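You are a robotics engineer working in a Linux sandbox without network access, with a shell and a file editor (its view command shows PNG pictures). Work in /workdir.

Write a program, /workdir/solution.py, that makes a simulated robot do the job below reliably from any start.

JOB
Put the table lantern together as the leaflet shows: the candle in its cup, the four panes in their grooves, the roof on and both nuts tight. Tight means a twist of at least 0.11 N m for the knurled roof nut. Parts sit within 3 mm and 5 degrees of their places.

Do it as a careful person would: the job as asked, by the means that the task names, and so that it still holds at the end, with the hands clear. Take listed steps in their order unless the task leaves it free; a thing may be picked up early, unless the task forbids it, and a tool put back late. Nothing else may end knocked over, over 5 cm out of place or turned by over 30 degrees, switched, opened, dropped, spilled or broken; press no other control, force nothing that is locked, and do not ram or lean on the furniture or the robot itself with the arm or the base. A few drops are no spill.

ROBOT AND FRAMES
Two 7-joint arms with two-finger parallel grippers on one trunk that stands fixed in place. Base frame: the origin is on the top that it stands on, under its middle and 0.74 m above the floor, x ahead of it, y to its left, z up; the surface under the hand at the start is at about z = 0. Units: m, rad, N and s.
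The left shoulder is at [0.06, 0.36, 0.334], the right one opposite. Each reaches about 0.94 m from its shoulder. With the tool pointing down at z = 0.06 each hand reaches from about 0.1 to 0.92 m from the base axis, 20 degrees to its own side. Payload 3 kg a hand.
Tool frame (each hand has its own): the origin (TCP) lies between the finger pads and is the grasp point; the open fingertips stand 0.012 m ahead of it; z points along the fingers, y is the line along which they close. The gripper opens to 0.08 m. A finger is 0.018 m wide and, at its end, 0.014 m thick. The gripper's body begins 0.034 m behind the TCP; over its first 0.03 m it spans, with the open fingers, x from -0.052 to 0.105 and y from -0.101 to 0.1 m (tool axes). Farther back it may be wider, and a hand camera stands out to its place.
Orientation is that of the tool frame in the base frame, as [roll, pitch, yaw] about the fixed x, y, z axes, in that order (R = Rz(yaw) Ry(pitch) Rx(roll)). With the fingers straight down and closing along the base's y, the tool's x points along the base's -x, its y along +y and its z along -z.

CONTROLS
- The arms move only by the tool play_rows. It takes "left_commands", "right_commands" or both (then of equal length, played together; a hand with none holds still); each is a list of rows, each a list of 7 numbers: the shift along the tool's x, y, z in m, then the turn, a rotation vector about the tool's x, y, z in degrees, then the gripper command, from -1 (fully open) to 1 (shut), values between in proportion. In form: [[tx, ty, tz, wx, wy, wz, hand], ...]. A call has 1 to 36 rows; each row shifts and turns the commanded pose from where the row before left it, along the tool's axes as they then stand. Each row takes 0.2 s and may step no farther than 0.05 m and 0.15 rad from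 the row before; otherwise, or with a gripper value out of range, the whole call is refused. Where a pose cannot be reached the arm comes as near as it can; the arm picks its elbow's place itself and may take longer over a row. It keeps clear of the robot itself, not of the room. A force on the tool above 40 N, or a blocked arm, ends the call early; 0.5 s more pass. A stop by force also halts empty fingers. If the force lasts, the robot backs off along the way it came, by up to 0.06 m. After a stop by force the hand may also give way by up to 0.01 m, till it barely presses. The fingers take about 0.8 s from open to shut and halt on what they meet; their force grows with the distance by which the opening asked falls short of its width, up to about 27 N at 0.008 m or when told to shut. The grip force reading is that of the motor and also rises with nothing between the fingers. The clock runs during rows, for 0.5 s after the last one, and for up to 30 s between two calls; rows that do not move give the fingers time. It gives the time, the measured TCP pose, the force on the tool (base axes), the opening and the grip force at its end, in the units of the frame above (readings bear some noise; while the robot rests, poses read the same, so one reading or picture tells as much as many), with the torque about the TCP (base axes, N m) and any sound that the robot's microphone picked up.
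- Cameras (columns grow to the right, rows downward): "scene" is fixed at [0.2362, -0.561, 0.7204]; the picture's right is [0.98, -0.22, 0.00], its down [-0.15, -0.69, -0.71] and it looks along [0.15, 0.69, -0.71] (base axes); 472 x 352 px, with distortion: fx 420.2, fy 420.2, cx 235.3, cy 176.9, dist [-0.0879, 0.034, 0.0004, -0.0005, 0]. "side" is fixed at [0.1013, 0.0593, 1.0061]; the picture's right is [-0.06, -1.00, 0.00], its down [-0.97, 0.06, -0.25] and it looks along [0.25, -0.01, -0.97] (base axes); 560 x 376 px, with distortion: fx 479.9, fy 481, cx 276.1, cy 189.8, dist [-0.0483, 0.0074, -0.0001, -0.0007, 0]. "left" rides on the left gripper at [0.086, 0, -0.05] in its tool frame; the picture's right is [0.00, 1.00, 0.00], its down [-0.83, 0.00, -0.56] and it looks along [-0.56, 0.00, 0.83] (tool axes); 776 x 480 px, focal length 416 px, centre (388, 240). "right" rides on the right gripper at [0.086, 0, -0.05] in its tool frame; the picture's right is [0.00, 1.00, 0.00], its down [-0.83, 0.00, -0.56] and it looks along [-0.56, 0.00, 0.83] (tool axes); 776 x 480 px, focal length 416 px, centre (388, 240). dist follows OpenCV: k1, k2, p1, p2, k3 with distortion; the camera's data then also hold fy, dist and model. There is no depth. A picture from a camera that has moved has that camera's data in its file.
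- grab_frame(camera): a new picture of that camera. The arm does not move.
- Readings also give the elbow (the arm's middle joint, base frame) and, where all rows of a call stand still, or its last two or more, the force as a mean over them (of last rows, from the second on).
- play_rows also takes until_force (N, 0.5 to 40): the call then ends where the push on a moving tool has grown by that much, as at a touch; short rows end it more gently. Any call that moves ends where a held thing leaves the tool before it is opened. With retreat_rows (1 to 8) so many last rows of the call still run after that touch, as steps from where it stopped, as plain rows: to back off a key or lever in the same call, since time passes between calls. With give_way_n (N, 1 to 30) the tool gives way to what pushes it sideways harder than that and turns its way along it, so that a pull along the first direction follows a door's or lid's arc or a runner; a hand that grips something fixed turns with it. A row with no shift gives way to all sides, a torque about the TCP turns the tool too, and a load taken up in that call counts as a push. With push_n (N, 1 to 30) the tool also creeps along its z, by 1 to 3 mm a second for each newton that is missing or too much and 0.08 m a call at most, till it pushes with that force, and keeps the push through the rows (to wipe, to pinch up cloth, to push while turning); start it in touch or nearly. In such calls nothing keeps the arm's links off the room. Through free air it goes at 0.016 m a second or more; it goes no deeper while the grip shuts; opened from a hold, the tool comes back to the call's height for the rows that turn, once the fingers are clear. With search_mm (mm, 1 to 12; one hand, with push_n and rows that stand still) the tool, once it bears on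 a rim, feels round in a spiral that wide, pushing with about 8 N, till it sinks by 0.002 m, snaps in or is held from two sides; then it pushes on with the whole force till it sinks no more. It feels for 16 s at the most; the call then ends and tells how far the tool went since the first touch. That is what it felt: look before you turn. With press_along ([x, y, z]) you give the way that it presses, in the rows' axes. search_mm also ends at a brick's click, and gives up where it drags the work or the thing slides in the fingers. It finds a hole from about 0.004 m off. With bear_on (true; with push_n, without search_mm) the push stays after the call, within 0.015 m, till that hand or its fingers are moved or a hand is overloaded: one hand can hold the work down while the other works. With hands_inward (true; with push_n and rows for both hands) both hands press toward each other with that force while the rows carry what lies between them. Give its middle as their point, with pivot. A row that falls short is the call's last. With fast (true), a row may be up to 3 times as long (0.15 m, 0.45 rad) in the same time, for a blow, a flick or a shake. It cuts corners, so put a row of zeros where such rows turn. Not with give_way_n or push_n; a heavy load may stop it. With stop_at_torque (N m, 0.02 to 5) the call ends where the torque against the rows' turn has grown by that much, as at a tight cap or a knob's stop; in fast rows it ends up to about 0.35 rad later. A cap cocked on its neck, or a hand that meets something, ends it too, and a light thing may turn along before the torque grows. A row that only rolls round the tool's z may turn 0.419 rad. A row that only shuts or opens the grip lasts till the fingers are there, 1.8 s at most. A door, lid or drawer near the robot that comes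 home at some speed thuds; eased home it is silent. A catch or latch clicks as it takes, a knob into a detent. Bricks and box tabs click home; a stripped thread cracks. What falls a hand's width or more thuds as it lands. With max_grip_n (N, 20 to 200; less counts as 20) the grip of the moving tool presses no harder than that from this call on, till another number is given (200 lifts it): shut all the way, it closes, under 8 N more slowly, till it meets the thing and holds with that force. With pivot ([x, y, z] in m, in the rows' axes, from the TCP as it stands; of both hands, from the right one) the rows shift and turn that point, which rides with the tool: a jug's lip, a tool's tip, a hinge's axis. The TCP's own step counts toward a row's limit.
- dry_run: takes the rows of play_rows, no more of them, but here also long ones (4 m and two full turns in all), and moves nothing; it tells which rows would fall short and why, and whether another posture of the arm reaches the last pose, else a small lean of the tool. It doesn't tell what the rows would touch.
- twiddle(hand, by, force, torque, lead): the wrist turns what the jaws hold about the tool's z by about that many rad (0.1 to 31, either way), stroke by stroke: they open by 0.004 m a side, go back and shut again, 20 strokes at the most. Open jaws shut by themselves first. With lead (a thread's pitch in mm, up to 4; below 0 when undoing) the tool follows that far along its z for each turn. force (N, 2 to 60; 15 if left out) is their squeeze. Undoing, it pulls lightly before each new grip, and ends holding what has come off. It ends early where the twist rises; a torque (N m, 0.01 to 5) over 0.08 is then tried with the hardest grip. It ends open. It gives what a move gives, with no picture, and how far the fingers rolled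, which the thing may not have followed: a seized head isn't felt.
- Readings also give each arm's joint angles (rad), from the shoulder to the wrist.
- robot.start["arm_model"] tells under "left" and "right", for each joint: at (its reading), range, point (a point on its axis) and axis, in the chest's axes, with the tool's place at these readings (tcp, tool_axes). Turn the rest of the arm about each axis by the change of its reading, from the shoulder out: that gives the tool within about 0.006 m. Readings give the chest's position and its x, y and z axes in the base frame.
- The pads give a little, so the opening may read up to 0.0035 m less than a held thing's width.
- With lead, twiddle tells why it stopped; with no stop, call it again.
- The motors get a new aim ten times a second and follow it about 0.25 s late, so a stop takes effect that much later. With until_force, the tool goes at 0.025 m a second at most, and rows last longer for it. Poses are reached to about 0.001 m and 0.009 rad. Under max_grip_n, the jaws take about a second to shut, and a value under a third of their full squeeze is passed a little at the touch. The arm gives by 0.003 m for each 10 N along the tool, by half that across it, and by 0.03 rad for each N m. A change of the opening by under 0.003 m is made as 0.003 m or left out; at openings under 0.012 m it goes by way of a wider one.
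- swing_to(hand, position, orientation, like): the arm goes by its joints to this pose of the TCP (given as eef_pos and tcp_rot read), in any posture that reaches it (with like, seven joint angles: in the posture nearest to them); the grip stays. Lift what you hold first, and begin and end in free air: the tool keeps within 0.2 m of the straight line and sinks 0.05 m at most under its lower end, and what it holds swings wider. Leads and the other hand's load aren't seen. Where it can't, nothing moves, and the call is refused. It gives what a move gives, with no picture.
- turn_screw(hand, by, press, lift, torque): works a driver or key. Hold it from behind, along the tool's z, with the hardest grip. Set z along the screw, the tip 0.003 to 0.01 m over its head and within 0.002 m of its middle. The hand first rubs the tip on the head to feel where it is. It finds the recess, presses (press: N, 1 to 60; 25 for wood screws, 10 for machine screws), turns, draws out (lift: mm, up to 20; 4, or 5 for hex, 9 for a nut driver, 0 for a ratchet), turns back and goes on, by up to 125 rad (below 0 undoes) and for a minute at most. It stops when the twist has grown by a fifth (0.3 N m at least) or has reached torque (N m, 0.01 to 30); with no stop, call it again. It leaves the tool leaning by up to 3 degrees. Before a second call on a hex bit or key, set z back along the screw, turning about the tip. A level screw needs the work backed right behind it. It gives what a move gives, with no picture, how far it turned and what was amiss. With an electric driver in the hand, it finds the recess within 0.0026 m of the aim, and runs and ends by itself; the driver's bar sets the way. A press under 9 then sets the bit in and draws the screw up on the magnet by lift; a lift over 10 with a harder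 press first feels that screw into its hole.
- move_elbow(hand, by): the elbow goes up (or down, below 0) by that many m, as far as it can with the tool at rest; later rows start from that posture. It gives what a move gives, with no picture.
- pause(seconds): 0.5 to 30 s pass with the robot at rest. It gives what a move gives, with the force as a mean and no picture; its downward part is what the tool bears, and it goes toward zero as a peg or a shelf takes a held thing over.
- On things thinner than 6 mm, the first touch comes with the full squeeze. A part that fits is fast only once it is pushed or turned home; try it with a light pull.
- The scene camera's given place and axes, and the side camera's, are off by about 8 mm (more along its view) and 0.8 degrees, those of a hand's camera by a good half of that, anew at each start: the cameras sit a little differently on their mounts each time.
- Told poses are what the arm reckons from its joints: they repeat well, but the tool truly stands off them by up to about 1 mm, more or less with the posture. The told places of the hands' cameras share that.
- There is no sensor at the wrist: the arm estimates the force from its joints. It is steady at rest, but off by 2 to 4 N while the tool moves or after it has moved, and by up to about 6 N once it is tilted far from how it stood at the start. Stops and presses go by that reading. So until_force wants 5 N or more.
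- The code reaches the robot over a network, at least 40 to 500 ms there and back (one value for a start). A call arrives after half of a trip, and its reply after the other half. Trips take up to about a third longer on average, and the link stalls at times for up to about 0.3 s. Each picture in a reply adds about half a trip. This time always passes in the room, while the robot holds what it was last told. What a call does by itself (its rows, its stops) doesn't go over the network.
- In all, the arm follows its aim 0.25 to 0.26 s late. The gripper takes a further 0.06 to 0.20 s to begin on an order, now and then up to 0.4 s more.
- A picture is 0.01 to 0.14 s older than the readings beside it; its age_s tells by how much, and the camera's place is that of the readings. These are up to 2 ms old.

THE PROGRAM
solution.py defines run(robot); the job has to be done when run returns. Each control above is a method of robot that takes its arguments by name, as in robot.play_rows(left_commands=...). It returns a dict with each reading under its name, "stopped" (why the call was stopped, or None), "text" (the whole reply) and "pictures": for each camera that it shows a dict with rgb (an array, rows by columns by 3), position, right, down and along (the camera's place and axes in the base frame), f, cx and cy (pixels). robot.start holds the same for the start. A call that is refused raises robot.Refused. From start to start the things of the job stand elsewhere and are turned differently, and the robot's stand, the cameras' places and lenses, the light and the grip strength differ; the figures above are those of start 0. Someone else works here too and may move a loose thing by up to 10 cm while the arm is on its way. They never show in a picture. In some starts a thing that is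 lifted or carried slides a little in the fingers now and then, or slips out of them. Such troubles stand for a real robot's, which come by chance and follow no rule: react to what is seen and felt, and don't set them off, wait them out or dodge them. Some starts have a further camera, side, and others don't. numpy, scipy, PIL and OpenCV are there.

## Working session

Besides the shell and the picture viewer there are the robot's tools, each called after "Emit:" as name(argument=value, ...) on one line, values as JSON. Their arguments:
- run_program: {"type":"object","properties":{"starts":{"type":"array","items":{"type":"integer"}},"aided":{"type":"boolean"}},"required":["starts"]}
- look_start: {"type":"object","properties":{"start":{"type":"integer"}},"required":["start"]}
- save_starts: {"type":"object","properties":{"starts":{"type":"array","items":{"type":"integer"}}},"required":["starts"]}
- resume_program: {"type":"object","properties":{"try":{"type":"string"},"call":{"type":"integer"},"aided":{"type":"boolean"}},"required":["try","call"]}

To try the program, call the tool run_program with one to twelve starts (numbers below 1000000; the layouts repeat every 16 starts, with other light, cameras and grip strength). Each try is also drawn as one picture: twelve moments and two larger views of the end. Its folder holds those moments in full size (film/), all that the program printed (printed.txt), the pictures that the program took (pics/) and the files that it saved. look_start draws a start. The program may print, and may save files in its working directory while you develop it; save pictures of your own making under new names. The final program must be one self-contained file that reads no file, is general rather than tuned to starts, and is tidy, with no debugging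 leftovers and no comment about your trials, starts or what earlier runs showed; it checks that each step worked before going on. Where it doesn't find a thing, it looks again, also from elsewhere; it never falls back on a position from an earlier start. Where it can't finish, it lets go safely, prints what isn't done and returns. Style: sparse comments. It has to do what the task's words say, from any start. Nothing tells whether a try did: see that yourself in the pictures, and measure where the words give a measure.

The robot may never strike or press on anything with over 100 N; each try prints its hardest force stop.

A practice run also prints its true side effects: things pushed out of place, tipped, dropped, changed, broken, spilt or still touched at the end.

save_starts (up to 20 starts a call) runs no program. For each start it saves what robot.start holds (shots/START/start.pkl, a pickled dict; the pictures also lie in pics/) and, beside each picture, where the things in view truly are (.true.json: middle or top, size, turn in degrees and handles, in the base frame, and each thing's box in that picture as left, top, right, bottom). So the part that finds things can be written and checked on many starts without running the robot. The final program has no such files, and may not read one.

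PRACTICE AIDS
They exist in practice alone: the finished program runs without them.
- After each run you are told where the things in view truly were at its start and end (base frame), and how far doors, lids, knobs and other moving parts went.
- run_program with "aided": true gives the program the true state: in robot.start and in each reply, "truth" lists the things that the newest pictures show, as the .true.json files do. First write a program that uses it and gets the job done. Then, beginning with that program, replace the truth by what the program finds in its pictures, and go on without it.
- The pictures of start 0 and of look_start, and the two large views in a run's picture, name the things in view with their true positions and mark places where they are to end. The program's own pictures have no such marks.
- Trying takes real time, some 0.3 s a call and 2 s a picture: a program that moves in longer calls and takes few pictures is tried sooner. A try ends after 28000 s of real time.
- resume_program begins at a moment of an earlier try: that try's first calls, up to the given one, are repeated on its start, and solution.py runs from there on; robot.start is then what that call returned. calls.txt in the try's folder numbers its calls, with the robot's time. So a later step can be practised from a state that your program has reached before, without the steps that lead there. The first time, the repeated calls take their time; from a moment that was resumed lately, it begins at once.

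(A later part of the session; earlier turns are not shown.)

```bash
cd /workdir && cat dev/p4_arm.py dev/p5_plan.py
```

```text
# -------------------------------------------------------------------- arms

DOWN = np.diag([-1.0, 1.0, -1.0])


def down(x, y, z, yaw):
    """Tool pose with the fingers straight down and the camera looking along the heading yaw."""
    return pose((x, y, z), rot((0, 0, yaw)) @ DOWN)


def raised(T, dz):
    return pose((0, 0, dz)) @ T


class Setback(Exception):
    """A step didn't work."""


class Chain:
    """Kinematics of one arm, for many postures at once."""

    def __init__(self, model, chest):
        self.at, self.limits = np.array(model["at"]), np.array(model["range"])
        self.points = apply(chest, model["point"])
        self.axes = np.array(model["axis"]) @ chest[:3, :3].T
        self.axes /= norm(self.axes)[:, None]
        self.tool = chest @ pose(model["tcp"], Rotation.from_matrix(
            np.array(model["tool_axes"]).T).as_matrix())
        self.shoulder = self.points[0]

    def forward(self, q):
        """Tool poses, and each joint's point and axis."""
        T = np.tile(np.eye(4), (len(q), 1, 1))
        points, axes = [], []
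        for p, a, turn in zip(self.points, self.axes, (q - self.at).T):
            points.append(T[:, :3, :3] @ p + T[:, :3, 3])
            axes.append(T[:, :3, :3] @ a)
            R = rot(turn[:, None] * a)
            T[:, :3, 3] = points[-1] - (T[:, :3, :3] @ R) @ p
            T[:, :3, :3] = T[:, :3, :3] @ R
        return T @ self.tool, np.stack(points, 1), np.stack(axes, 1)

    def solve(self, targets):
        """Elbow-up postures for the tool poses, and how awkward they are (inf: out of reach)."""
        targets = np.array(targets).reshape(-1, 4, 4)
        seeds = np.array([[0, -0.1, 0, 2.2, -0.25, 0.9, 0], [0, -0.1, 0, 2.2, 0.25, 0.9, 0]])
        goal = np.repeat(targets, len(seeds), axis=0)
        d = goal[:, :3, 3] - self.shoulder
        q = np.tile(seeds, (len(targets), 1))
        q[:, 0] += np.arctan2(d[:, 1], d[:, 0]) * self.axes[0, 2]
        T, _, axes = self.forward(q)
        x, want = T[:, :3, 0], goal[:, :3, 0]
        q[:, 6] = np.arctan2((np.cross(x, want) * axes[:, 6]).sum(1), (x * want).sum(1))
        low, high = self.limits.T
        ease = np.array([0, 0, 1.0, 0, 0.5, 0, 0])
        for i in range(60):
            q[:, 6] = wrap(q[:, 6] - self.limits[6].mean()) + self.limits[6].mean()
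            T, points, axes = self.forward(q)
            error = np.hstack([goal[:, :3, 3] - T[:, :3, 3], 0.3 * Rotation.from_matrix(
                goal[:, :3, :3] @ T[:, :3, :3].transpose(0, 2, 1)).as_rotvec()])
            J = np.concatenate([np.cross(axes, T[:, None, :3, 3] - points), 0.3 * axes], 2)
            beyond = q - np.clip(q, low + 0.16, high - 0.16)
            soft = (ease + 200 * (beyond != 0) * (np.arange(7) < 6)) * (1e-4 if i < 50 else 0)
            pull = np.where(beyond != 0, beyond, q) * soft
            H = J @ J.transpose(0, 2, 1) + (soft + 3e-4)[:, :, None] * np.eye(7)
            step = np.linalg.solve(H, J @ error[..., None] - pull[..., None])[..., 0]
            q += step / np.maximum(1, np.abs(step).max(1) / 0.25)[:, None]
        margin = np.minimum(q - low, high - q).min(1)
        cost = q ** 2 @ ease + 8 * np.maximum(0, 0.4 - margin) ** 2 + np.maximum(0, 1.4 - q[:, 3])
        cost[(norm(error) > 5e-4) | (margin < 0.01)] = np.inf
        best = cost.reshape(len(targets), -1).argmin(1) + len(seeds) * np.arange(len(targets))
        return q[best], cost[best]


def camera_pose(picture):
    axes = np.column_stack([picture[k] for k in ("right", "down", "along")])
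    return pose(picture["position"], Rotation.from_matrix(axes).as_matrix())


class Arms:
    """The robot's controls in terms of poses in the base frame."""

    def __init__(self, robot):
        self.robot, self.now = robot, robot.start
        chest = pose(self.now["chest position"], np.array(self.now["chest axes"]).T)
        self.chain = {h: Chain(self.now["arm_model"][h], chest) for h in HANDS}
        self.aim = {h: self.tool(h) for h in HANDS}
        self.grip = dict.fromkeys(HANDS, -1.0)
        self.told = {h: inv(self.tool(h)) @ camera_pose(self.now["pictures"][h]) for h in HANDS}
        self.mounts = {h: self.told[h].copy() for h in HANDS}

    def tool(self, hand):
        return pose(self.now[hand + "_eef_pos"],
                    Rotation.from_euler("xyz", self.now[hand + "_tcp_rot"]).as_matrix())

    def joints(self, hand):
        return np.array(self.now[hand + "_joint angles"])

    def opening(self, hand):
        return self.now[hand + "_opening"]

    def twist(self, hand):
        return self.now[hand + "_torque"][2]

    def call(self, control, **arguments):
        try:
            self.now = getattr(self.robot, control)(**arguments)
        except self.robot.Refused as refusal:
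            raise Setback(f"{control} was refused: {refusal}") from None
        return self.now["stopped"]

    def rows(self, hand, goals, step, turn):
        rows, A = [], self.aim[hand]
        for B in goals:
            shift, spin = B[:3, 3] - A[:3, 3], rotvec(inv(A) @ B)
            n = int(max(norm(shift) / step, norm(spin) / turn)) + 1
            for i in range(n):
                local = shift @ A[:3, :3] @ rot(spin * i / n) / n
                rows.append([float(v) for v in (*local, *(spin / n / DEG), self.grip[hand])])
            A = B
        return rows

    def move(self, hand, *goals, step=0.03, turn=0.12, **options):
        """Straight lines through the goals; returns why it was stopped, if it was."""
        rows = self.rows(hand, goals, step, turn)
        for i in range(0, len(rows), 36):
            stopped = self.call("play_rows", **{hand + "_commands": rows[i:i + 36]}, **options)
            if stopped:
                break
        distance, angle = gap(self.tool(hand), goals[-1])
        arrived = not stopped and distance < 0.004 and angle < 0.03
        self.aim[hand] = goals[-1] if arrived else self.tool(hand)
        return stopped or (None if arrived else "fell short")

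    def go(self, hand, *goals, **options):
        stopped = self.move(hand, *goals, **options)
        if stopped:
            raise Setback(f"the {hand} arm stopped: {stopped}")

    def reaches(self, hand, *goals):
        rows = self.rows(hand, goals, 0.25, 1.0)
        return "fall short" not in self.robot.dry_run(**{hand + "_commands": rows})["text"]

    def swing(self, hand, goal, like=None):
        """Go by the joints; long ways in halves."""
        chain = self.chain[hand]
        if like is None:
            (like,), (cost,) = chain.solve(goal)
            if np.isinf(cost):
                raise Setback(f"a place is out of the {hand} arm's reach")
        half = (self.joints(hand) + like) / 2
        between, middle = chain.forward(half[None])[0][0], (self.aim[hand] + goal)[:3, 3] / 2
        if norm(between[:3, 3] - middle) > 0.15:
            self.swing(hand, raised(between, max(0, middle[2] - between[2, 3])), half)
            return self.swing(hand, goal, like)
        try:
            stopped = self.call(
                "swing_to", hand=hand, position=goal[:3, 3].tolist(), like=like.tolist(),
                orientation=Rotation.from_matrix(goal[:3, :3]).as_euler("xyz").tolist())
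        except Setback:
            # Close to the other arm only straight rows are taken.
            dbg('swing refused')
            return self.go(hand, pose(middle, between[:3, :3]), goal)
        self.aim[hand] = self.tool(hand) if stopped else goal
        if stopped:
            raise Setback(f"the {hand} arm stopped: {stopped}")

    def jaws(self, hand, opening, **options):
        self.grip[hand] = float(np.clip(1 - opening / 0.04, -1, 1))
        row = [0.0] * 6 + [self.grip[hand]]
        self.call("play_rows", **{hand + "_commands": [row] * 2}, **options)
        return self.opening(hand)

    def look(self, hand):
        picture = self.robot.grab_frame(camera=hand)["pictures"][hand]
        tool = camera_pose(picture) @ inv(self.told[hand])
        return Shot(hand, picture, tool, self.opening(hand), self.mounts)

    def viewpoint(self, hand, target, yaw, pitch, distance):
        """Tool pose whose camera looks at the target, pitched down by that angle."""
        along = np.array([np.cos(yaw) * np.cos(pitch), np.sin(yaw) * np.cos(pitch), -np.sin(pitch)])
        right = np.array([-np.sin(yaw), np.cos(yaw), 0])
        axes = np.column_stack([right, np.cross(along, right), along])
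        return pose(target - distance * along, axes) @ inv(self.told[hand])



# ---------------------------------------------------------------- planning

TRAVEL = 0.32
SIDE = {"left": 1, "right": -1}


@dataclass(eq=False)
class Thing:
    """A thing and its pose, which is relative to the frame or the rack where it sits in one."""
    kind: Kind
    local: np.ndarray
    on: "Thing" = None

    @property
    def T(self):
        return self.on.T @ self.local if self.on else self.local

    @property
    def body(self):
        return self.kind.shape, self.T


def cloud(bodies):
    return np.vstack([np.zeros((0, 3))] + [apply(T, shape.points) for shape, T in bodies])


def clearance(tool, wrist, opening, points):
    """How near the hand and the wrist come to the points."""
    y = opening / 2
    # Columns along the fingers, in the tool frame: middle, half widths, front end.
    columns = [(0, 0, 0.023, 0.103, -0.034), (0, 0, 0.03, 0.098, -0.07), (0.0275, 0, 0.0795, 0.017, -0.043),
               (0, 0, 0.046, 0.026, -0.102), (0, -0.026, 0.038, 0.068, -0.102)]
    for s in (-1, 1):
        columns += [(0, s * (y + 0.0075), 0.011, 0.0075, 0.012), (0, s * (y + 0.014), 0.014, 0.014, -0.012)]
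    P = apply(inv(tool), points)
    P = P[(norm(P[:, :2]) < 0.22) & (P[:, 2] < 0.05)]
    outside = [np.column_stack([np.abs(P[:, :2] - c[:2]) - c[2:4], P[:, 2] - c[4]]) for c in columns]
    Q = P - apply(inv(tool), wrist)
    outside.append(np.column_stack([norm(Q[:, :2]) - 0.085, Q[:, 2] - 0.06]))
    return min((norm(np.maximum(0, d)) + np.minimum(0, d.max(1))).min(initial=0.04) for d in outside)


def tipped(tool, angle):
    return tool @ pose(R=rot((0, angle, 0)))


def above(tool):
    return raised(tool, TRAVEL - tool[2, 3])


def facing(tool):
    return np.arctan2(-tool[0, 1], tool[1, 1])


def grasps(thing):
    """Tool poses that take the thing from above, some leaning about the line the jaws close on."""
    if thing.kind.name == "pane":
        ways = itertools.product((0, 180), (0, 12), (0, 0.007))
    else:
        ways = itertools.product(range(0, 360, 5), (0, -10, 10, -20, 20, -25, 33), (0,))
    return [tipped(thing.T @ down(0, 0, thing.kind.height + rise, turn * DEG)
                   @ pose((-0.2 * lean * MM, 0, -min(0.13 * abs(lean), 3) * MM)), lean * DEG)
            for turn, lean, rise in ways]


def grip_on(thing, tool):
    """The thing's pose in the frame of the tool that grips it; all but the roof face as the tool does."""
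    T = thing.T if thing.kind.name == "roof" else flat(*thing.T[:2, 3], facing(tool), thing.T[2, 3])
    held = inv(tool) @ T
    held[1, 3] = 0
    return held


QUARTERS = np.arange(4) * np.pi / 2
NUT_RISE = 0.0053
# Per kind its seats in the frame, and per seat the ways in which the part may face.
SEATS = {
    "cup": [[flat(0, 0, a, FLOOR) for a in QUARTERS]],
    "candle": [[flat(0, 0, a, FLOOR + CUP_FLOOR) for a in QUARTERS]],
    "pane": [[flat(0, 0, a) @ flat(0, GROOVE, b, FLOOR) for b in QUARTERS[::2]] for a in QUARTERS],
    "roof": [[flat(0, 0, a, POST_TOP) for a in QUARTERS[::2]]],
    "nut": [[flat(0, 0, a) @ flat(-STUD, -STUD, b * DEG, POST_TOP + ROOF_PLATE + NUT_RISE)
             for b in (15, 45, 75)] for a in QUARTERS[::2]]}
# How far each part travels from its first possible touch to its seat.
ENTRY = {"cup": 0.007, "candle": CUP_HEIGHT - CUP_FLOOR, "pane": POST_TOP - FLOOR,
         "roof": STUD_TOP - POST_TOP, "nut": 0.005}
```

```bash
cd /workdir && cat dev/p6_job.py
```

```text
# ------------------------------------------------------------------- scene

COUNT = {"frame": 1, "leaflet": 1, "rack": 1, "roof": 1, "candle": 1, "cup": 1, "nut": 2}
VIEWS = (((0.2, 0.12, 0, 92, 0.55), (0.36, 0.12, 0, 82, 0.62)),
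         ((0.2, 0.24, -50, 88, 0.5), (0.42, 0.26, 0, 85, 0.5), (0.42, -0.02, -30, 85, 0.5),
          (0.14, 0.04, -110, 80, 0.5)))


class Scene:
    """What stands where, as the hands' cameras show it."""

    def __init__(self, robot):
        self.arms = Arms(robot)
        self.things = []
        self.frame = self.hand = self.load = None

    def named(self, name):
        return [thing for thing in self.things if thing.kind.name == name]

    def seated(self, name):
        return [thing for thing in self.named(name) if thing.on is self.frame]

    def loose(self, name):
        return [thing for thing in self.named(name) if thing.on is not self.frame]

    def bodies(self, *without):
        return ROBOT + [thing.body for thing in self.things if thing not in without]

    def hiding(self, *without):
        """All that may hide a thing in the working hand's picture."""
        carried = [(self.load.kind.shape, self.arms.tool(self.hand) @ self.load.local)] if self.load else []
        return self.bodies(*without) + carried

    def park(self, hand, bearing=0.0):
        """Raise the arm out of the way, with the narrow side of its shoulder turned to that bearing."""
        chain = self.arms.chain[hand]
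        turn = np.clip(bearing, -1.3, 1.3) * chain.axes[0, 2]
        q = np.array([turn, -0.35, -turn, 0.8, 0, 1.3, 0])
        if np.abs(self.arms.joints(hand) - q).max() > 0.15:
            self.arms.swing(hand, chain.forward(q[None])[0][0], q)

    def use(self, hand, tool=None):
        """Make room for this hand, also at that pose."""
        other = HANDS[hand == "left"]
        d = np.array([1, 0]) if tool is None else (tool[:3, 3] - self.arms.chain[other].shoulder)[:2]
        if norm(d) < 0.28:
            x, y = d - tool[:2, 1] * np.clip(d @ tool[:2, 1], -0.1, 0.1)
            self.park(other, np.arctan2(y, x))
        elif self.hand == other:
            self.park(other)
        self.hand = hand

    def overview(self, hand, views):
        self.use(hand)
        shots = []
        for x, y, yaw, pitch, distance in views:
            target = np.array([x, y * SIDE[hand], 0])
            tool = self.arms.viewpoint(hand, target, yaw * SIDE[hand] * DEG, pitch * DEG, distance)
            try:
                self.arms.swing(hand, tool)
            except Setback as setback:
                dbg('view', setback)
                continue
            shots.append(self.arms.look(hand))
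        return shots

    def calibrate(self, hand, overview):
        """Find the frame, and the camera's place on its mount by turning the hand over it."""
        arms = self.arms
        for T in search(overview, KINDS["frame"], ROBOT)[:1]:
            yaws = wrap(heading(T), np.pi / 2) - SIDE[hand] * np.array([0, 80, 160, 220]) * DEG
            arms.swing(hand, down(*T[:2, 3], TRAVEL, yaws[0]))
            shots = []
            for yaw in yaws:
                arms.go(hand, down(*T[:2, 3], 0.22, yaw), turn=0.14)
                shots.append(arms.look(hand))
            arms.go(hand, above(arms.aim[hand]))
            T = fit(shots, FRAME, T, reach=24, mount=True)[0]
            T = max((T, T @ flat(0, 0, np.pi / 2)), key=lambda T: studs_shown(shots, T))
            T, share = fit(shots + overview, FRAME, T, reach=5, mount=True)
            dbg('calibrated', hand, T[:3, 3] * 1000, heading(T) / DEG, share, arms.mounts[hand][:3, 3] * 1000, [round(studs_shown(shots, T @ flat(0, 0, a)), 2) for a in (0, np.pi / 2)])
            if share > 0.7:
                self.frame = Thing(KINDS["frame"], T)
                return True
            arms.mounts[hand] = arms.told[hand].copy()
        return False

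    def survey(self):
        for hand in HANDS:
            self.arms.go(hand, raised(self.arms.aim[hand], max(0.02, 0.4 - self.arms.aim[hand][2, 3])))
            self.park(hand)
        shots = []
        for hand in HANDS:
            for views in VIEWS * 2:
                overview = self.overview(hand, views)
                if self.calibrate(hand, overview):
                    break
            else:
                raise Setback("the frame wasn't found")
            shots += overview
        self.things = [self.frame]
        self.discover(shots)

    def discover(self, shots):
        """Add the things that are missing, where the shots show them."""
        for name, count in COUNT.items():
            missing = count - len(self.named(name))
            for T in search(shots, KINDS[name], self.bodies())[:missing] if missing else ():
                thing = Thing(KINDS[name], T)
                self.things.append(thing)
                dbg('found', name, T[:3, 3] * 1000, round(heading(T) / DEG, 1))
                if name == "rack":
                    self.things += [Thing(KINDS["pane"], pose((0, y, SLOT_FLOOR)), thing)
                                    for y in SLOTS[len(self.seated("pane")):]]

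    def find(self, name):
        for views in VIEWS:
            for hand in sorted(HANDS, key=lambda hand: hand != self.hand):
                if not self.loose(name):
                    self.discover(self.overview(hand, views))
        if not self.loose(name):
            raise Setback(f"no {name} was found")

    def track(self, thing, shots):
        """Fit a standing thing anew, around its place if it was moved; tells whether it is there."""
        kind, before = thing.kind, thing.local
        covered = thing is self.frame and bool(self.seated("roof"))

        def places():
            yield before
            others = self.hiding(thing, *(part for part in self.things if part.on is thing))
            for T, _ in candidates(shots, KINDS["roof"] if covered else kind, others,
                                   before[:2, 3], 0.13, POST_TOP * covered):
                turn = wrap(heading(T) - heading(before), kind.period) if kind.period else 0
                yield flat(*T[:2, 3], heading(before) + turn)

        for thing.local in places():
            T, share = fit(shots, kind.shape, thing.local, others=self.hiding(thing), reach=10)
            dbg('track', kind.name, T[:3, 3] * 1000, round(heading(T) / DEG, 2), 'moved', (T[:3, 3] - before[:3, 3]) * 1000, round(share, 2))
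            if share > 0.5:
                thing.local = T
                return True
        thing.local = before
        return False

    def watch(self, shots, target):
        """Bring the target and its neighbours up to date; tells whether the target is there."""
        there = self.track(target, shots)
        for thing in self.things:
            if thing is not target and not thing.on and gap(thing.T, target.T)[0] < 0.25:
                offsets = np.concatenate([find_edges(shot, outline(shot, *thing.body, self.hiding(thing), 3), 4)
                                          for shot in shots])
                if len(offsets) > 25 and np.isfinite(offsets).mean() < 0.3:
                    self.track(thing, shots)
        return there
```

```bash
cd /workdir && cat dev/p7_work.py dev/p8_run.py
```

```text
# --------------------------------------------------------------------- job

STEPS = (("cup", 1), ("candle", 1), ("pane", 4), ("roof", 1), ("nut", 2))
NUDGES = np.array([(0, 0), (0, 0), (1.2, 0), (-1.2, 0), (0, 1.2), (0, -1.2), (2.4, 0), (-2.4, 0)]) * MM
REGRIP = 8
STROKE, PITCH, RUN_DOWN = np.pi / 4, 0.001, 25
TIGHT = 0.11


class Job(Scene):
    def __init__(self, robot):
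        super().__init__(robot)
        self.shunned, self.tight, self.strokes = [], [], Counter()
        self.taken = self.seat = None

    def effort(self, hand, tools, opening, without=()):
        """How awkward it is to lower the hand to each of the poses (inf: it can't be done)."""
        chain = self.arms.chain[hand]
        q, cost = chain.solve([*tools, *map(above, tools)])
        cost = cost.reshape(2, -1).sum(0) + 4 * np.abs([tool[2, 0] for tool in tools])
        places = np.unique([tool[:2, 3].round(2) for tool in tools], axis=0)
        bodies = [thing.body for thing in self.things if thing not in without]
        bodies += [(EAVES, roof.T) for roof in self.seated("roof") if roof not in without]
        things, own = (P[norm(P[:, None, :2] - places).min(1) < 0.3] for P in (cloud(bodies), cloud(ROBOT)))
        wrists = chain.forward(q)[1][:, 5]
        for i in np.flatnonzero(np.isfinite(cost)):
            room, own_room = (clearance(tools[i], wrists[i], opening, P) for P in (things, own))
            cost[i] += 3 * (1 - min(room, own_room) / 0.04) ** 3 if room > 0.002 else np.inf
            cost[i] += 3 * (own_room < 0.003)
            cost[i] += sum(weight for who, tool, weight in self.shunned
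                           if who == hand and np.less(gap(tools[i], tool), (0.005, 0.05)).all())
        return cost

    def free_seats(self, name):
        return [seat for seat in SEATS[name]
                if all(gap(seat[0], part.local)[0] > 0.02 for part in self.seated(name))]

    def seating(self, hand, kind, holds):
        """Effort of seating a part: per way of holding it, per free seat, per way of facing."""
        seats = self.free_seats(kind.name)
        tools = [self.frame.T @ S @ inv(held) for held in holds for seat in seats for S in seat]
        return self.effort(hand, tools, kind.width + 0.008).reshape(len(holds), len(seats), -1)

    def plan(self, things):
        """The next thing, its seat, a hand and its best grasps, such that the others stay feasible."""
        kind, seats, best = things[0].kind, self.free_seats(things[0].kind.name), {}
        pane = kind.name == "pane"
        for hand, thing in itertools.product(HANDS, things):
            tools = grasps(thing)
            taking = self.effort(hand, tools, kind.opening, [*things, thing.on] if pane else [thing])
            taking += [150 * (tool[2, 3] - tools[0][2, 3]) + 0.8 * (hand != self.hand) for tool in tools]
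            holds, which = np.unique([grip_on(thing, tool).round(6) for tool in tools], axis=0, return_inverse=True)
            # What can't go straight to its seat can be set down and taken anew, except a pane.
            seating = np.minimum(self.seating(hand, kind, holds).min(2), np.inf if pane else REGRIP)
            for j, cost in enumerate(taking + seating[which.ravel()].T):
                ranked = [tools[i] for i in np.argsort(cost)[:40] if np.isfinite(cost[i])]
                option = min(cost.min(), 99), thing, seats[j], hand, ranked
                best[thing, j] = min(best.get((thing, j), option), option, key=lambda o: o[0])
        pairings = [[best[pair] for pair in zip(things, order)]
                    for order in itertools.permutations(range(len(seats)))]
        option = min(min(pairings, key=lambda p: sum(o[0] for o in p)), key=lambda o: o[0])
        dbg('plan', kind.name, round(option[0], 2), option[3], *[x for g in option[4][:1] for x in (g[:3, 3] * 1000, round(facing(g) / DEG), round(-np.arcsin(g[2, 0]) / DEG))])
        return option[1:]

    def hover(self, hand, tool):
        """Bring the hand to the travel height over the pose, with the camera on the spot."""
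        self.use(hand, tool)
        upright = down(*tool[:2, 3], TRAVEL, facing(tool))
        poses = [tipped(upright, 12 * DEG), upright, tool @ pose((0, 0, (TRAVEL - tool[2, 3]) / tool[2, 2]))]
        cost = self.arms.chain[hand].solve(poses)[1] + (0, 0.7, 1)
        self.arms.swing(hand, poses[cost.argmin()])

    def holds(self, kind):
        return abs(self.arms.opening(self.hand) - kind.width + 0.0005) < 0.002

    def sight(self, hand, tool, base):
        """Look at a standing thing from over the tool pose; it and its neighbours must have stayed."""
        views, shots, before = [tool], [], {thing: thing.T for thing in self.things}
        aslant = self.load and self.load.kind.name == "roof"
        if aslant:
            # The roof hides what lies straight below it; from aside only a real move is believed.
            views = [tool @ pose((0, y, 0)) for y in (-0.2, 0.2)]
            views = [view for view in views if view[0, 3] > 0.22
                     and np.isfinite(self.arms.chain[hand].solve(above(view))[1][0])]
        for view in views:
            self.hover(hand, view)
            shots.append(self.arms.look(hand))
        if shots and not self.watch(shots, base):
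            if base is not self.frame:
                self.things = [other for other in self.things if base not in (other, other.on)]
            raise Setback(f"the {base.kind.name} isn't where it was")
        if aslant and np.less(gap(before[base], base.T), (0.002, 1.5 * DEG)).all():
            base.local = before[base]
        for thing, T in before.items():
            if not thing.on and gap(T, thing.T)[0] > 0.012:
                raise Setback(f"the {thing.kind.name} has been moved")
        return shots

    def reachable(self, tools, what):
        """The first of the poses to which the hand can be lowered."""
        for tool in tools:
            if self.arms.reaches(self.hand, above(tool), tool):
                return tool
            dbg('no reach', round(facing(tool) / DEG), round(-np.arcsin(tool[2, 0]) / DEG))
            self.shunned.append((self.hand, tool, 10))
        raise Setback(f"the {self.hand} arm doesn't reach the {what} this way")

    def pick(self, name):
        self.find(name)
        thing, self.seat, hand, ranked = self.plan(self.loose(name))
        if not ranked:
            raise Setback(f"no hand can get at the {name}")
        arms, kind, base, offsets = self.arms, thing.kind, thing.on or thing, inv(thing.T) @ ranked
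        if name == "roof":
            self.sight(hand, self.frame.T @ self.seat[0] @ offsets[0], self.frame)
        shots = self.sight(hand, ranked[0], base)
        arms.jaws(hand, kind.opening)
        if name == "roof" and holes_shown(shots, thing.T @ flat(0, 0, np.pi / 2)) > holes_shown(shots, thing.T):
            thing.local = thing.T @ flat(0, 0, np.pi / 2)
            return self.pick(name)
        grasp = self.reachable(thing.T @ offsets, name)
        self.shunned.append((hand, grasp, 1.5))
        arms.go(hand, above(grasp), raised(grasp, 0.12))
        arms.go(hand, raised(grasp, 0.05), step=0.005, until_force=10)
        T, share = fit([arms.look(hand)], *base.body, others=self.hiding(base))
        dbg('near', base.kind.name, (T[:3, 3] - base.T[:3, 3]) * 1000, round(share, 2))
        if share < 0.3:
            raise Setback(f"the {name} isn't under the hand")
        if base is thing:
            grasp, thing.local = T @ inv(thing.T) @ grasp, T
        arms.go(hand, raised(grasp, 0.04), grasp, step=0.005, until_force=10)
        arms.jaws(hand, 0)
        if not self.holds(kind):
            raise Setback(f"the jaws missed the {name}")
        held = grip_on(thing, arms.tool(hand))
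        shot = arms.look(hand)
        if name == "pane":
            held = inv(shot.tool) @ pane_in_hand(shot, shot.tool @ held, (0.003, 0, 0, 0, 0, 0))
        else:
            T, share = fit([shot], kind.shape, shot.tool @ held, (0.002, 0.001, 0, 0, 0, 0.01), self.bodies(thing), 5)
            dbg('closed', (inv(shot.tool @ held) @ T)[:3, 3] * 1000, round(share, 2))
            held = inv(shot.tool) @ T if share > 0.5 else held
        dbg('held', held[:3, 3] * 1000)
        self.shunned.pop()
        self.things.remove(thing)
        self.load, self.taken = Thing(kind, held), thing
        arms.go(hand, raised(grasp, 0.03), step=0.01)
        self.regard(arms.look(hand))
        slide = gap(held, self.load.local)[0]
        if slide > 0.006 and self.lower(raised(grasp, slide), 0.01):
            self.let_go(thing.local, thing.on)
            raise Setback(f"the {name} has slid in the fingers")
        arms.go(hand, above(grasp))

    def check_grip(self):
        if not self.holds(self.load.kind):
            raise Setback(f"the {self.load.kind.name} has slipped out")

    def regard(self, shot):
        """Check that the load is still held, and follow a slide in the fingers."""
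        self.check_grip()
        kind, T = self.load.kind, shot.tool @ self.load.local
        if kind.name == "pane":
            seen = pane_in_hand(shot, T, (0, 0, 0.01, 0, 0, 0), reach=130)
            seen = pane_in_hand(shot, seen, (0.0007, 0, 0.004, 0, 0.06, 0), (0, PANE_HEIGHT))
        else:
            seen = slid_down(shot, kind.shape, T, self.bodies())
        if kind.name == "roof":
            tilted, share = fit([shot], ROOF, seen, (0.002, 0, 0.003, 0, 0.05, 0.02), self.bodies(), 10, pivot=shot.tool)
            seen = tilted if share > 0.4 else seen
        dbg('regard', kind.name, (inv(T) @ seen)[:3, 3] * 1000, rotvec(inv(T) @ seen) / DEG)
        if np.greater(gap(T, seen), (0.0015, 2.5 * DEG)).any(): dbg('SLID')
        self.load.local = inv(shot.tool) @ seen

    def lower(self, goal, entry):
        """Lower the load till it bears; tells whether it got to the goal."""
        arms, hand = self.arms, self.hand
        arms.go(hand, raised(goal, entry + 0.017))
        if not arms.move(hand, raised(goal, entry - 0.005), step=0.0015, until_force=8):
            arms.move(hand, raised(goal, -0.004), step=0.004, until_force=8)
        self.check_grip()
        dbg('short by', (arms.tool(hand)[:3, 3] - goal[:3, 3]) * 1000)
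        return arms.tool(hand)[2, 3] - goal[2, 3] < min(entry / 3, 0.005)

    def release(self, kind):
        arms, hand = self.arms, self.hand
        arms.jaws(hand, kind.width + 0.012)
        arms.go(hand, raised(arms.aim[hand], 0.03), step=0.01)
        arms.go(hand, above(arms.aim[hand]))

    def let_go(self, local, on=None):
        thing = Thing(self.load.kind, local, on)
        self.things.append(thing)
        self.load = None
        self.release(thing.kind)
        return thing

    def sharpen(self, shot, seat):
        """Refine the frame's pose from nearby; for a nut, by its stud alone."""
        frame, nut = self.frame, self.load.kind.name == "nut"
        mark = flat(*seat[:2, 3]) if nut else np.eye(4)
        T, share = fit([shot], STUD_END if nut else FRAME, frame.T @ mark, (0.002, 0.002, 0, 0, 0, 0.01 * (not nut)),
                       self.hiding(frame, *self.seated("roof")), reach=12 if nut else 8)
        dbg('near frame', (T @ inv(mark) - frame.T)[:3, 3] * 1000, round(share, 2))
        if share > 0.5:
            frame.local = T @ inv(mark)

    def insert(self, base, seat, entry):
        """Put the load into a seat of the frame or the rack, feeling round where it catches."""
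        arms, hand, load = self.arms, self.hand, self.load

        def goal():
            return base.T @ seat @ flat(*nudge) @ inv(load.local)

        for nudge in NUDGES:
            for shot in self.sight(hand, goal(), base):
                self.regard(shot)
            self.reachable([goal()], f"{load.kind.name}'s seat")
            arms.go(hand, above(goal()), raised(goal(), entry + 0.018))
            shot = arms.look(hand)
            if base is self.frame:
                self.sharpen(shot, seat)
            self.regard(shot)
            if self.lower(goal(), entry):
                return self.let_go(seat, base)
            arms.look(hand)  # dbg
            arms.go(hand, above(arms.aim[hand]), step=0.02)
        self.shunned.append((hand, goal(), 4))
        raise Setback(f"the {load.kind.name} doesn't go into its seat")

    def set_down(self):
        """Put the load back in its slot, or else on a free spot of the table."""
        arms, hand, held, kind = self.arms, self.hand, self.load.local, self.load.kind
        if self.taken.on in self.named("rack"):
            seats = [self.taken.local @ flat(0, 0, a) for a in QUARTERS[::2]]
            cost = arms.chain[hand].solve([self.taken.on.T @ S @ inv(held) for S in seats])[1]
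            return self.insert(self.taken.on, seats[cost.argmin()], 0.02)
        points = cloud(self.bodies())[:, :2]
        spots = np.array(list(itertools.product(np.arange(0.16, 0.48, 0.02), np.arange(-0.3, 0.31, 0.02))))
        room = np.array([norm(points - spot).min() for spot in spots]) - kind.shape.half[0, 0]
        score = np.minimum(room, 0.08) - 0.1 * norm(spots - (0.3, 0))
        places = [flat(*spots[i], a) for i in np.argsort(-score)[:8] for a in QUARTERS]
        place = places[self.effort(hand, [T @ inv(held) for T in places], kind.opening).argmin()]
        goal = place @ inv(held)
        dbg('set down', place[:3, 3] * 1000)
        self.hover(hand, goal)
        self.reachable([goal], "free spot")
        arms.go(hand, above(goal))
        if not self.lower(goal, 0.01):
            self.shunned.append((hand, goal, 10))
            raise Setback(f"the {kind.name} couldn't be set down")
        self.let_go(place)

    def place(self):
        kind = self.load.kind
        seats = self.free_seats(kind.name)
        cost = self.seating(self.hand, kind, [self.load.local])[0]
        j, k = np.unravel_index((cost + [[2 * (seat is not self.seat)] for seat in seats]).argmin(), cost.shape)
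        dbg('seat', kind.name, seats[j][k][:3, 3] * 1000, round(heading(seats[j][k]) / DEG), round(cost[j, k], 2))
        if cost[j, k] > (14 if kind.name == "pane" else REGRIP):
            self.set_down()
        else:
            self.verify(self.insert(self.frame, seats[j][k], ENTRY[kind.name]))

    def verify(self, part):
        shot = self.arms.look(self.hand)
        T, share = fit([shot], *part.body, (0.003, 0.003, 0, 0, 0, 0.03), self.hiding(part))
        dbg('verify', part.kind.name, (inv(part.T) @ T)[:3, 3] * 1000, round(share, 2), len(outline(shot, *part.body, self.hiding(part), 5)['uv']))
        if share < 0.25:
            self.lose(part)

    def lose(self, part):
        self.things.remove(part)
        raise Setback(f"the {part.kind.name} isn't in its seat")

    def turn(self, axis, start, end, speed):
        """Grip the nut at one angle, turn to the other and let go.

        Returns the twist it withstood and its width at both angles. The axis is drawn to where
        the closed jaws feel the nut.
        """
        arms, hand = self.arms, self.hand

        def feel():
            if not self.holds(KINDS["nut"]):
                raise Setback("the jaws have lost the nut on its stud")
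            tool = arms.tool(hand)
            axis[:2, 3] += 0.6 * tool[:2, 1] * (tool[:3, 1] @ (tool - axis)[:3, 3])
            return arms.opening(hand)

        if gap(arms.aim[hand], axis @ flat(0, 0, start))[1] > DEG:
            arms.go(hand, axis @ flat(0, 0, start), turn=0.4)
        arms.jaws(hand, 0)
        first = feel()
        arms.go(hand, axis @ flat(0, 0, end), turn=speed)
        last, loaded = feel(), arms.twist(hand)
        arms.jaws(hand, 0.028)
        dbg('turned', round(loaded - arms.twist(hand), 2), axis[:2, 3] * 1000)
        return loaded - arms.twist(hand), first, last

    def withstands(self, axis):
        """Whether the nut takes the twist asked for, while its knurls force the slipping jaws apart."""
        felt = np.array([self.turn(axis, a * DEG, (a + 9) * DEG, 0.06) for a in range(-27, 27, 9)])
        widths = felt[:, 1:].ravel()
        dbg('twists', felt[:, 0], widths * 1000)
        return felt[:, 0].max() > TIGHT and (widths - np.minimum.accumulate(widths)).max() > 0.0004

    def tighten(self, nut):
        arms = self.arms
        x, y = nut.local[:2, 3]
        local = down(x, y, POST_TOP + ROOF_PLATE + 0.0168, np.arctan2(-y, -x))
        tools = [self.frame.T @ local @ flat(0, 0, a) for a in np.linspace(-STROKE, STROKE, 5)]
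        hand = min(HANDS, key=lambda hand: arms.chain[hand].solve(tools)[1].max() + (hand != self.hand))
        self.sight(hand, tools[2], self.frame)
        arms.jaws(hand, 0.03)
        axis = self.frame.T @ local
        arms.go(hand, above(axis), raised(axis, 0.025))
        sunk = min(self.strokes[nut] / 4 * PITCH, NUT_RISE)
        T, share = fit([arms.look(hand)], NUT, raised(nut.T, -sunk), (0.003, 0.003, 0, 0, 0, 0), self.hiding(nut), 12)
        dbg('near nut', (T - nut.T)[:3, 3] * 1000, round(share, 2))
        if share < 0.15:
            self.lose(nut)
        if share > 0.4:
            axis[:2, 3] = T[:2, 3]
        arms.go(hand, axis, step=0.004, until_force=10)
        for _ in range(RUN_DOWN + 10):
            self.turn(axis, -STROKE, STROKE, 0.3)
            self.strokes[nut] += 1
            if self.strokes[nut] >= RUN_DOWN and self.withstands(axis):
                self.turn(axis, -STROKE, STROKE, 0.3)
                self.tight.append(nut)
                break
        arms.go(hand, axis, turn=0.4)
        arms.look(hand)  # dbg
        self.release(nut.kind)
        if nut not in self.tight:
            raise Setback("the nut doesn't get tight")

    def retreat(self):
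        """Back off to the travel height; what has left the fingers is expected below them."""
        arms, hand, load = self.arms, self.hand, self.load
        tool = arms.aim[hand] = arms.tool(hand)
        arms.look(hand)  # dbg
        if load and not self.holds(load.kind):
            self.load = None
            T = tool @ load.local
            self.things.append(self.taken if norm((T - self.taken.T)[:2, 3]) < 0.03 else
                               Thing(load.kind, flat(*T[:2, 3], heading(T))))
        elif not load and arms.grip[hand] == 1:
            arms.jaws(hand, arms.opening(hand) + 0.014)
        if tool[2, 3] < TRAVEL - 0.01:
            arms.move(hand, above(tool), step=0.02)

    def step(self, name):
        if name == "nut" and len(self.tight) < len(self.seated("nut")):
            self.tighten(self.seated("nut")[-1])
        elif self.load:
            self.place()
        else:
            self.pick(name)

    def done(self, name):
        return len(self.tight if name == "nut" else self.seated(name))

    def assemble(self):
        self.survey()
        for name, count in STEPS:
            setbacks = 0
            while self.done(name) < count:
                try:
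                    self.step(name)
                except Setback as setback:
                    print(setback)
                    dbg('SETBACK', setback)
                    setbacks += 1
                    self.retreat()
                    if setbacks > 7:
                        raise

    def withdraw(self):
        """Put down what is still held and take the hands clear."""
        for _ in range(4):
            try:
                if self.load:
                    self.set_down()
                for hand in HANDS:
                    self.park(hand)
                return
            except Setback as setback:
                print(setback)
                self.retreat()


def run(robot):
    job = Job(robot)
    try:
        job.assemble()
        print("The lantern is assembled.")
    except Setback as setback:
        missing = [f"{name} ({count - job.done(name)} of {count})" for name, count in STEPS if job.done(name) < count]
        print(f"Gave up: {setback}. Not done: {', '.join(missing)}.")
        dbg('GAVE UP', setback)
    job.withdraw()
```

```bash
cd /workdir && cat dev/debug.py dev/t9.py dev/t10.py dev/t11.py dev/l6.py dev/l11.py dev/l17.py dev/rep.py /tmp/sub.py show.sh rbuild.sh
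```

```text
# ---- DEV ONLY ----
import pickle
np.set_printoptions(precision=2, suppress=True, linewidth=200)
LOG = []
_dbg = []
def dbg(*a):
    _dbg.append(' '.join(str(x) for x in a))
_look, _call, _init = Arms.look, Arms.call, Arms.__init__
class _Spy:
    def __init__(s, robot): s._r = robot; s.n = 0; s.pic = None
    def __getattr__(s, k):
        v = getattr(s._r, k)
        if k in ('start', 'Refused'): return v
        def f(**a):
            s.n += 1
            r = v(**a)
            if k == 'grab_frame': s.pic = r
            return r
        return f
def _i(self, robot):
    _init(self, _Spy(robot))
def _l(self, hand, *a, **k):
    sh = _look(self, hand, *a, **k); r = self.robot.pic; p = r['pictures'][hand]
    import inspect
    tag = '/'.join(f.function for f in inspect.stack()[1:4][::-1])
    LOG.append(dict(hand=hand, pic={k: v for k, v in p.items() if k != 'rgb'}, jpg=cv2.imencode('.png', np.asarray(p['rgb']))[1] if KEEP_RGB else None, tool=sh.tool.copy(), opening=sh.opening, truth=r.get('truth'), tag=tag, call=self.robot.n, time=self.now['time'], mounts={h: m.copy() for h, m in self.mounts.items()}, told=self.told))
    sh.number = len(LOG) - 1
    dbg(f'   pic {sh.number} call {self.robot.n} {hand} {tag}')
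    return sh
def _c(self, control, **a):
    st = _call(self, control, **a)
    h = a.get('hand') or ('left' if 'left_commands' in a else 'right')
    T = self.tool(h)
    opts = {k: v for k, v in a.items() if not k.endswith('commands') and k not in ('hand', 'position', 'orientation', 'like')}
    dbg(f'   [{self.robot.n} {self.now["time"]}] {control} {h} {opts or ""} p', T[:3, 3] * 1000, 'r', rotvec(T[:3, :3] @ DOWN) / DEG, 'F', np.array(self.now[h + '_contact_force']), 'M', self.now[h + '_torque'], 'open', self.opening(h), self.now[h + '_gripper_force'], 'q', self.joints(h), st or '')
    extra = [l for l in self.now['text'].split('\n') if not l.startswith(('time', 'left_', 'right_', 'chest', 'left joints', 'right joints'))]
    if extra: dbg('      >>', extra)
    return st
KEEP_RGB = True
Arms.__init__, Arms.look, Arms.call = _i, _l, _c
def save_log():
    pickle.dump(LOG, open('log.pkl', 'wb'))
    open('debug.txt', 'w').write('\n'.join(_dbg) + '\n')
import base64
def snap(J, name, **extra):
    A = J.arms
    st = dict(mounts=A.mounts, told=A.told, aim=A.aim, grip=A.grip, busy=J.busy, call=A.robot.n, chain={h: vars(A.chain[h]) for h in HANDS},
              things=[(t.kind.name, t.T, J.seated.get(t)) for t in J.things], extra=extra)
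    open(f'state_{name}.txt', 'w').write(base64.b64encode(pickle.dumps(st)).decode())
    dbg('SNAP', name, 'call', A.robot.n)
def restore(robot, text):
    st = pickle.loads(base64.b64decode(text))
    def init(self, robot):
        self.robot, self.now = _Spy(robot), robot.start
        self.robot.n = st['call']
        self.chain = {h: Chain.__new__(Chain) for h in HANDS}
        for h in HANDS: vars(self.chain[h]).update(st['chain'][h])
        self.mounts, self.told, self.aim, self.grip = st['mounts'], st['told'], st['aim'], st['grip']
    Arms.__init__ = init
    J = Job(robot); J.busy = st['busy']
    for n, T, S in st['things']:
        t = Thing(KINDS[n], T); J.things.append(t)
        if S is not None: J.seated[t] = S
        if n == 'frame': J.frame = t
    return J, st['extra']
_run = run
def run(robot):
    try:
        _run(robot)
    finally:
        save_log()
def _skip(self, nut):
    self.tight.append(nut)
Job.tighten = _skip
def run(robot):
    J = Job(robot); A = J.arms
    try:
        for hand in HANDS:
            A.go(hand, raised(A.aim[hand], 0.12)); J.park(hand)
        hand = 'left'; ch = A.chain[hand]
        dbg(ch.limits.T)
        for a, l in ((275, -10), (290, -10), (275, -5), (280, 0), (275, -20), (300, -15), (310, -20), (260, -10), (250, -20)):
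            tool = tipped(flat(-0.006, 0.078) @ down(0, 0, 0.0155 + min(abs(l) * 0.00013, 0.003), a * DEG), l * DEG)
            q, c = ch.solve([above(tool), tool]); dbg('CAND', a, l, q, c)
            try:
                A.swing(hand, above(tool))
            except Setback as e:
                dbg('no', e); continue
            dbg(robot.dry_run(left_commands=A.rows(hand, [raised(tool, 0.05), tool], 0.25, 1.0))['text'])
    finally:
        save_log()
# offline planning on the true layouts
from lib import *
import lib, time
class R:
    Refused=Exception
def world(s):
    r=R(); r.start=pickle.load(open(f'/workdir/shots/{s}/start.pkl','rb'))
    J=Job(r)
    for t in truth(s):
        n=t['name'].split()[-1]
        if n not in COUNT: continue
        th=Thing(KINDS[n],flat(*t['centre'][:2],t['yaw']*DEG)); J.things.append(th)
        if n=='frame': J.frame=th
        if n=='rack': J.things+=[Thing(KINDS['pane'],pose((0,y,SLOT_FLOOR)),th) for y in SLOTS]
    extra={2:(0.30,-0.08),12:(0.31,-0.05),9:None,5:None}
    if J.frame is None: J.frame=Thing(KINDS['frame'],flat(*extra[s],-88*DEG)); J.things.append(J.frame)
    J.hand='right'
    return J
if __name__=='__main__':
  lib.dbg=lambda *a:None
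  for s in map(int,sys.argv[1:]) if sys.argv[1:] else range(16):
    J=world(s); out=[]; t0=time.time()
    for name,count in STEPS:
        for k in range(count):
            if not J.loose(name): continue
            th,seat,hand,ranked=J.plan(J.loose(name))
            if not ranked: out.append(name+' FAIL'); continue
            tool=ranked[0]
            J.things.remove(th); held=grip_on(th,tool); j=[x is seat for x in J.free_seats(name)].index(True); c=J.seating(hand,th.kind,[held])[0,j]; seat=seat[c.argmin()]; c=c.min()
            tk=J.effort(hand,[tool],th.kind.opening,[th.on,*(J.loose('pane') if name=='pane' else [])])[0]
            lean=-np.arcsin(tool[2,0])/DEG
            out.append(f"{name[:3]} {hand[0]} {tk:.1f}+{c:.1f}"+(f" L{lean:.0f}" if abs(lean)>1 else '')+(' S' if name=='pane' and tool[2,3]>0.117 else ''))
            J.hand=hand; J.things.append(Thing(th.kind,seat,J.frame))
    print(s,' | '.join(out),f'{time.time()-t0:.0f}s')
from l6 import *
lib.dbg=lambda *a:None
s=int(sys.argv[1]); xy=np.array(eval(sys.argv[2]))*MM
J=world(s)
for name,count in STEPS[:int(sys.argv[3])]:
    for th in J.loose(name):
        th.local=J.free_seats(name)[0][0]; th.on=J.frame
nut=min(J.loose('nut'),key=lambda t:norm(t.T[:2,3]-xy))
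P=cloud(t.body for t in J.things if t is not nut); O=cloud(ROBOT); P=np.vstack([P,cloud([(EAVES,r.T) for r in J.seated('roof')])]); print(apply(inv(J.frame.T),nut.T[:3,3])*1000)
for hand in HANDS:
    ch=J.arms.chain[hand]; res=[]
    ways=[(a,l,o) for a in range(0,360,5) for l in (-15,-20,-25) for o in (0,4,8)]
    tools=[tipped(flat(*nut.T[:2,3])@down(0,0,0.0155+min(abs(l)*0.00013,0.003),a*DEG)@pose((o*MM,0,0)),l*DEG) for a,l,o in ways]
    q,c=ch.solve([*tools,*map(above,tools)]); w=ch.forward(q)[1][:,5]; c=c.reshape(2,-1)
    for i,t in enumerate(tools):
        if np.isfinite(c[:,i]).all():
            res.append((min(clearance(t,w[i],0.03,P),clearance(t,w[i],0.03,O)),clearance(t,w[i],0.03,P),clearance(t,w[i],0.03,O),ways[i],c[:,i]))
    print(hand,len(res))
    for r in sorted(res,key=lambda r:-r[0])[:4]: print('  ',round(r[1]*1000,1),round(r[2]*1000,1),*r[3:])
# in-hand x: estimate against truth
from lib import *
import re
rows={}
for run in sys.argv[1:]:
    L=pickle.load(open(run+'/log.pkl','rb')); cur=None; rec=None
    for l in open(run+'/debug.txt'):
        m=re.match(r'   pic (\d+)',l)
        if m: cur=int(m.group(1))
        vec=lambda: np.array(l[l.index('[')+1:l.index(']')].split(),float)
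        if l.startswith('plan'): name=l.split()[1]; closed=0; rec=None
        if l.startswith('closed'): closed=vec()[0]*(float(l.split()[-1])>0.5)
        if l.startswith('held') and name in('cup','nut','candle','roof'):
            p=vec(); tool=L[cur]['tool']; up=tool[2,:3]
            est=p+up*{'cup':13,'nut':7,'candle':39,'roof':28.5}[name]; rec=dict(est=est,closed=closed,true=[],lean=round(-np.arcsin(up[0])/DEG)); rows.setdefault(name,[]).append(rec)
        if rec and l.startswith(('held','regard')) and L[cur]['truth']:
            c=[apply(inv(L[cur]['tool']),t['centre'])*1000 for t in L[cur]['truth'] if t['name'].split()[-1]==name]
            if c: rec['true'].append(min(c,key=norm))
for n,R in rows.items():
    e=np.array([(r['est'][0]-np.mean(r['true'],0)[0],r['closed']) for r in R if r['true']])
    print(n,len(e),'with closed',e[:,0].mean().round(2),e[:,0].std().round(2),'without',e.sum(1).mean().round(2),e.sum(1).std().round(2)); print('  ',e[:,0].round(1),e[:,1].round(1),[r['lean'] for r in R if r['true']])
# key lines of a run, with the truth of the load in the tool frame
from lib import *
import re
run=sys.argv[1]; L=pickle.load(open(run+'/log.pkl','rb'))
keys=('plan','SETBACK','regard','short','verify','twists','near','track','SLID','set down','GAVE','held','closed')+tuple(sys.argv[2:])
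cur=None
for l in open(run+'/debug.txt'):
    m=re.match(r'   pic (\d+)',l)
    if m: cur=int(m.group(1))
    if l.startswith(keys):
        l=re.sub(r' +',' ',l.strip()).replace('[ ','[').replace(' ]',']').replace('np.float32','')
        if l.startswith(('regard','held')) and L[cur]['truth']:
            c=[(apply(inv(L[cur]['tool']),t['centre'])*1000,t) for t in L[cur]['truth'] if t['name'].split()[-1] in('cup','candle','pane','roof','nut')]
            if c:
                p,t=min(c,key=lambda c:norm(c[0]*(1,1,0.3))); l+=f" TRUE {p.round(1)} tilt {t['tilt']}"
        print(cur,l[:170])
def sub(f, a, b):
    f = '/workdir/dev/' + f
    s = open(f).read(); assert s.count(a) == 1, (f, a, s.count(a)); open(f, 'w').write(s.replace(a, b))
#!/bin/bash
sed 's/ q \[[^]]*\]//; s/play_rows //; s/  */ /g; s/the commanded pose now lies.*//; s/np.float64//g' | grep -v '^ pic\|>> ."stopped in' | cut -c1-${1:-230}
#!/bin/bash
# rbuild.sh run state test
cd /workdir; echo "STATE = '$(cat runs/$1/state_$2.txt)'" > dev/state.py; ./build.sh dev/debug.py dev/state.py dev/$3.py; grep "SNAP $2" runs/$1/debug.txt
```

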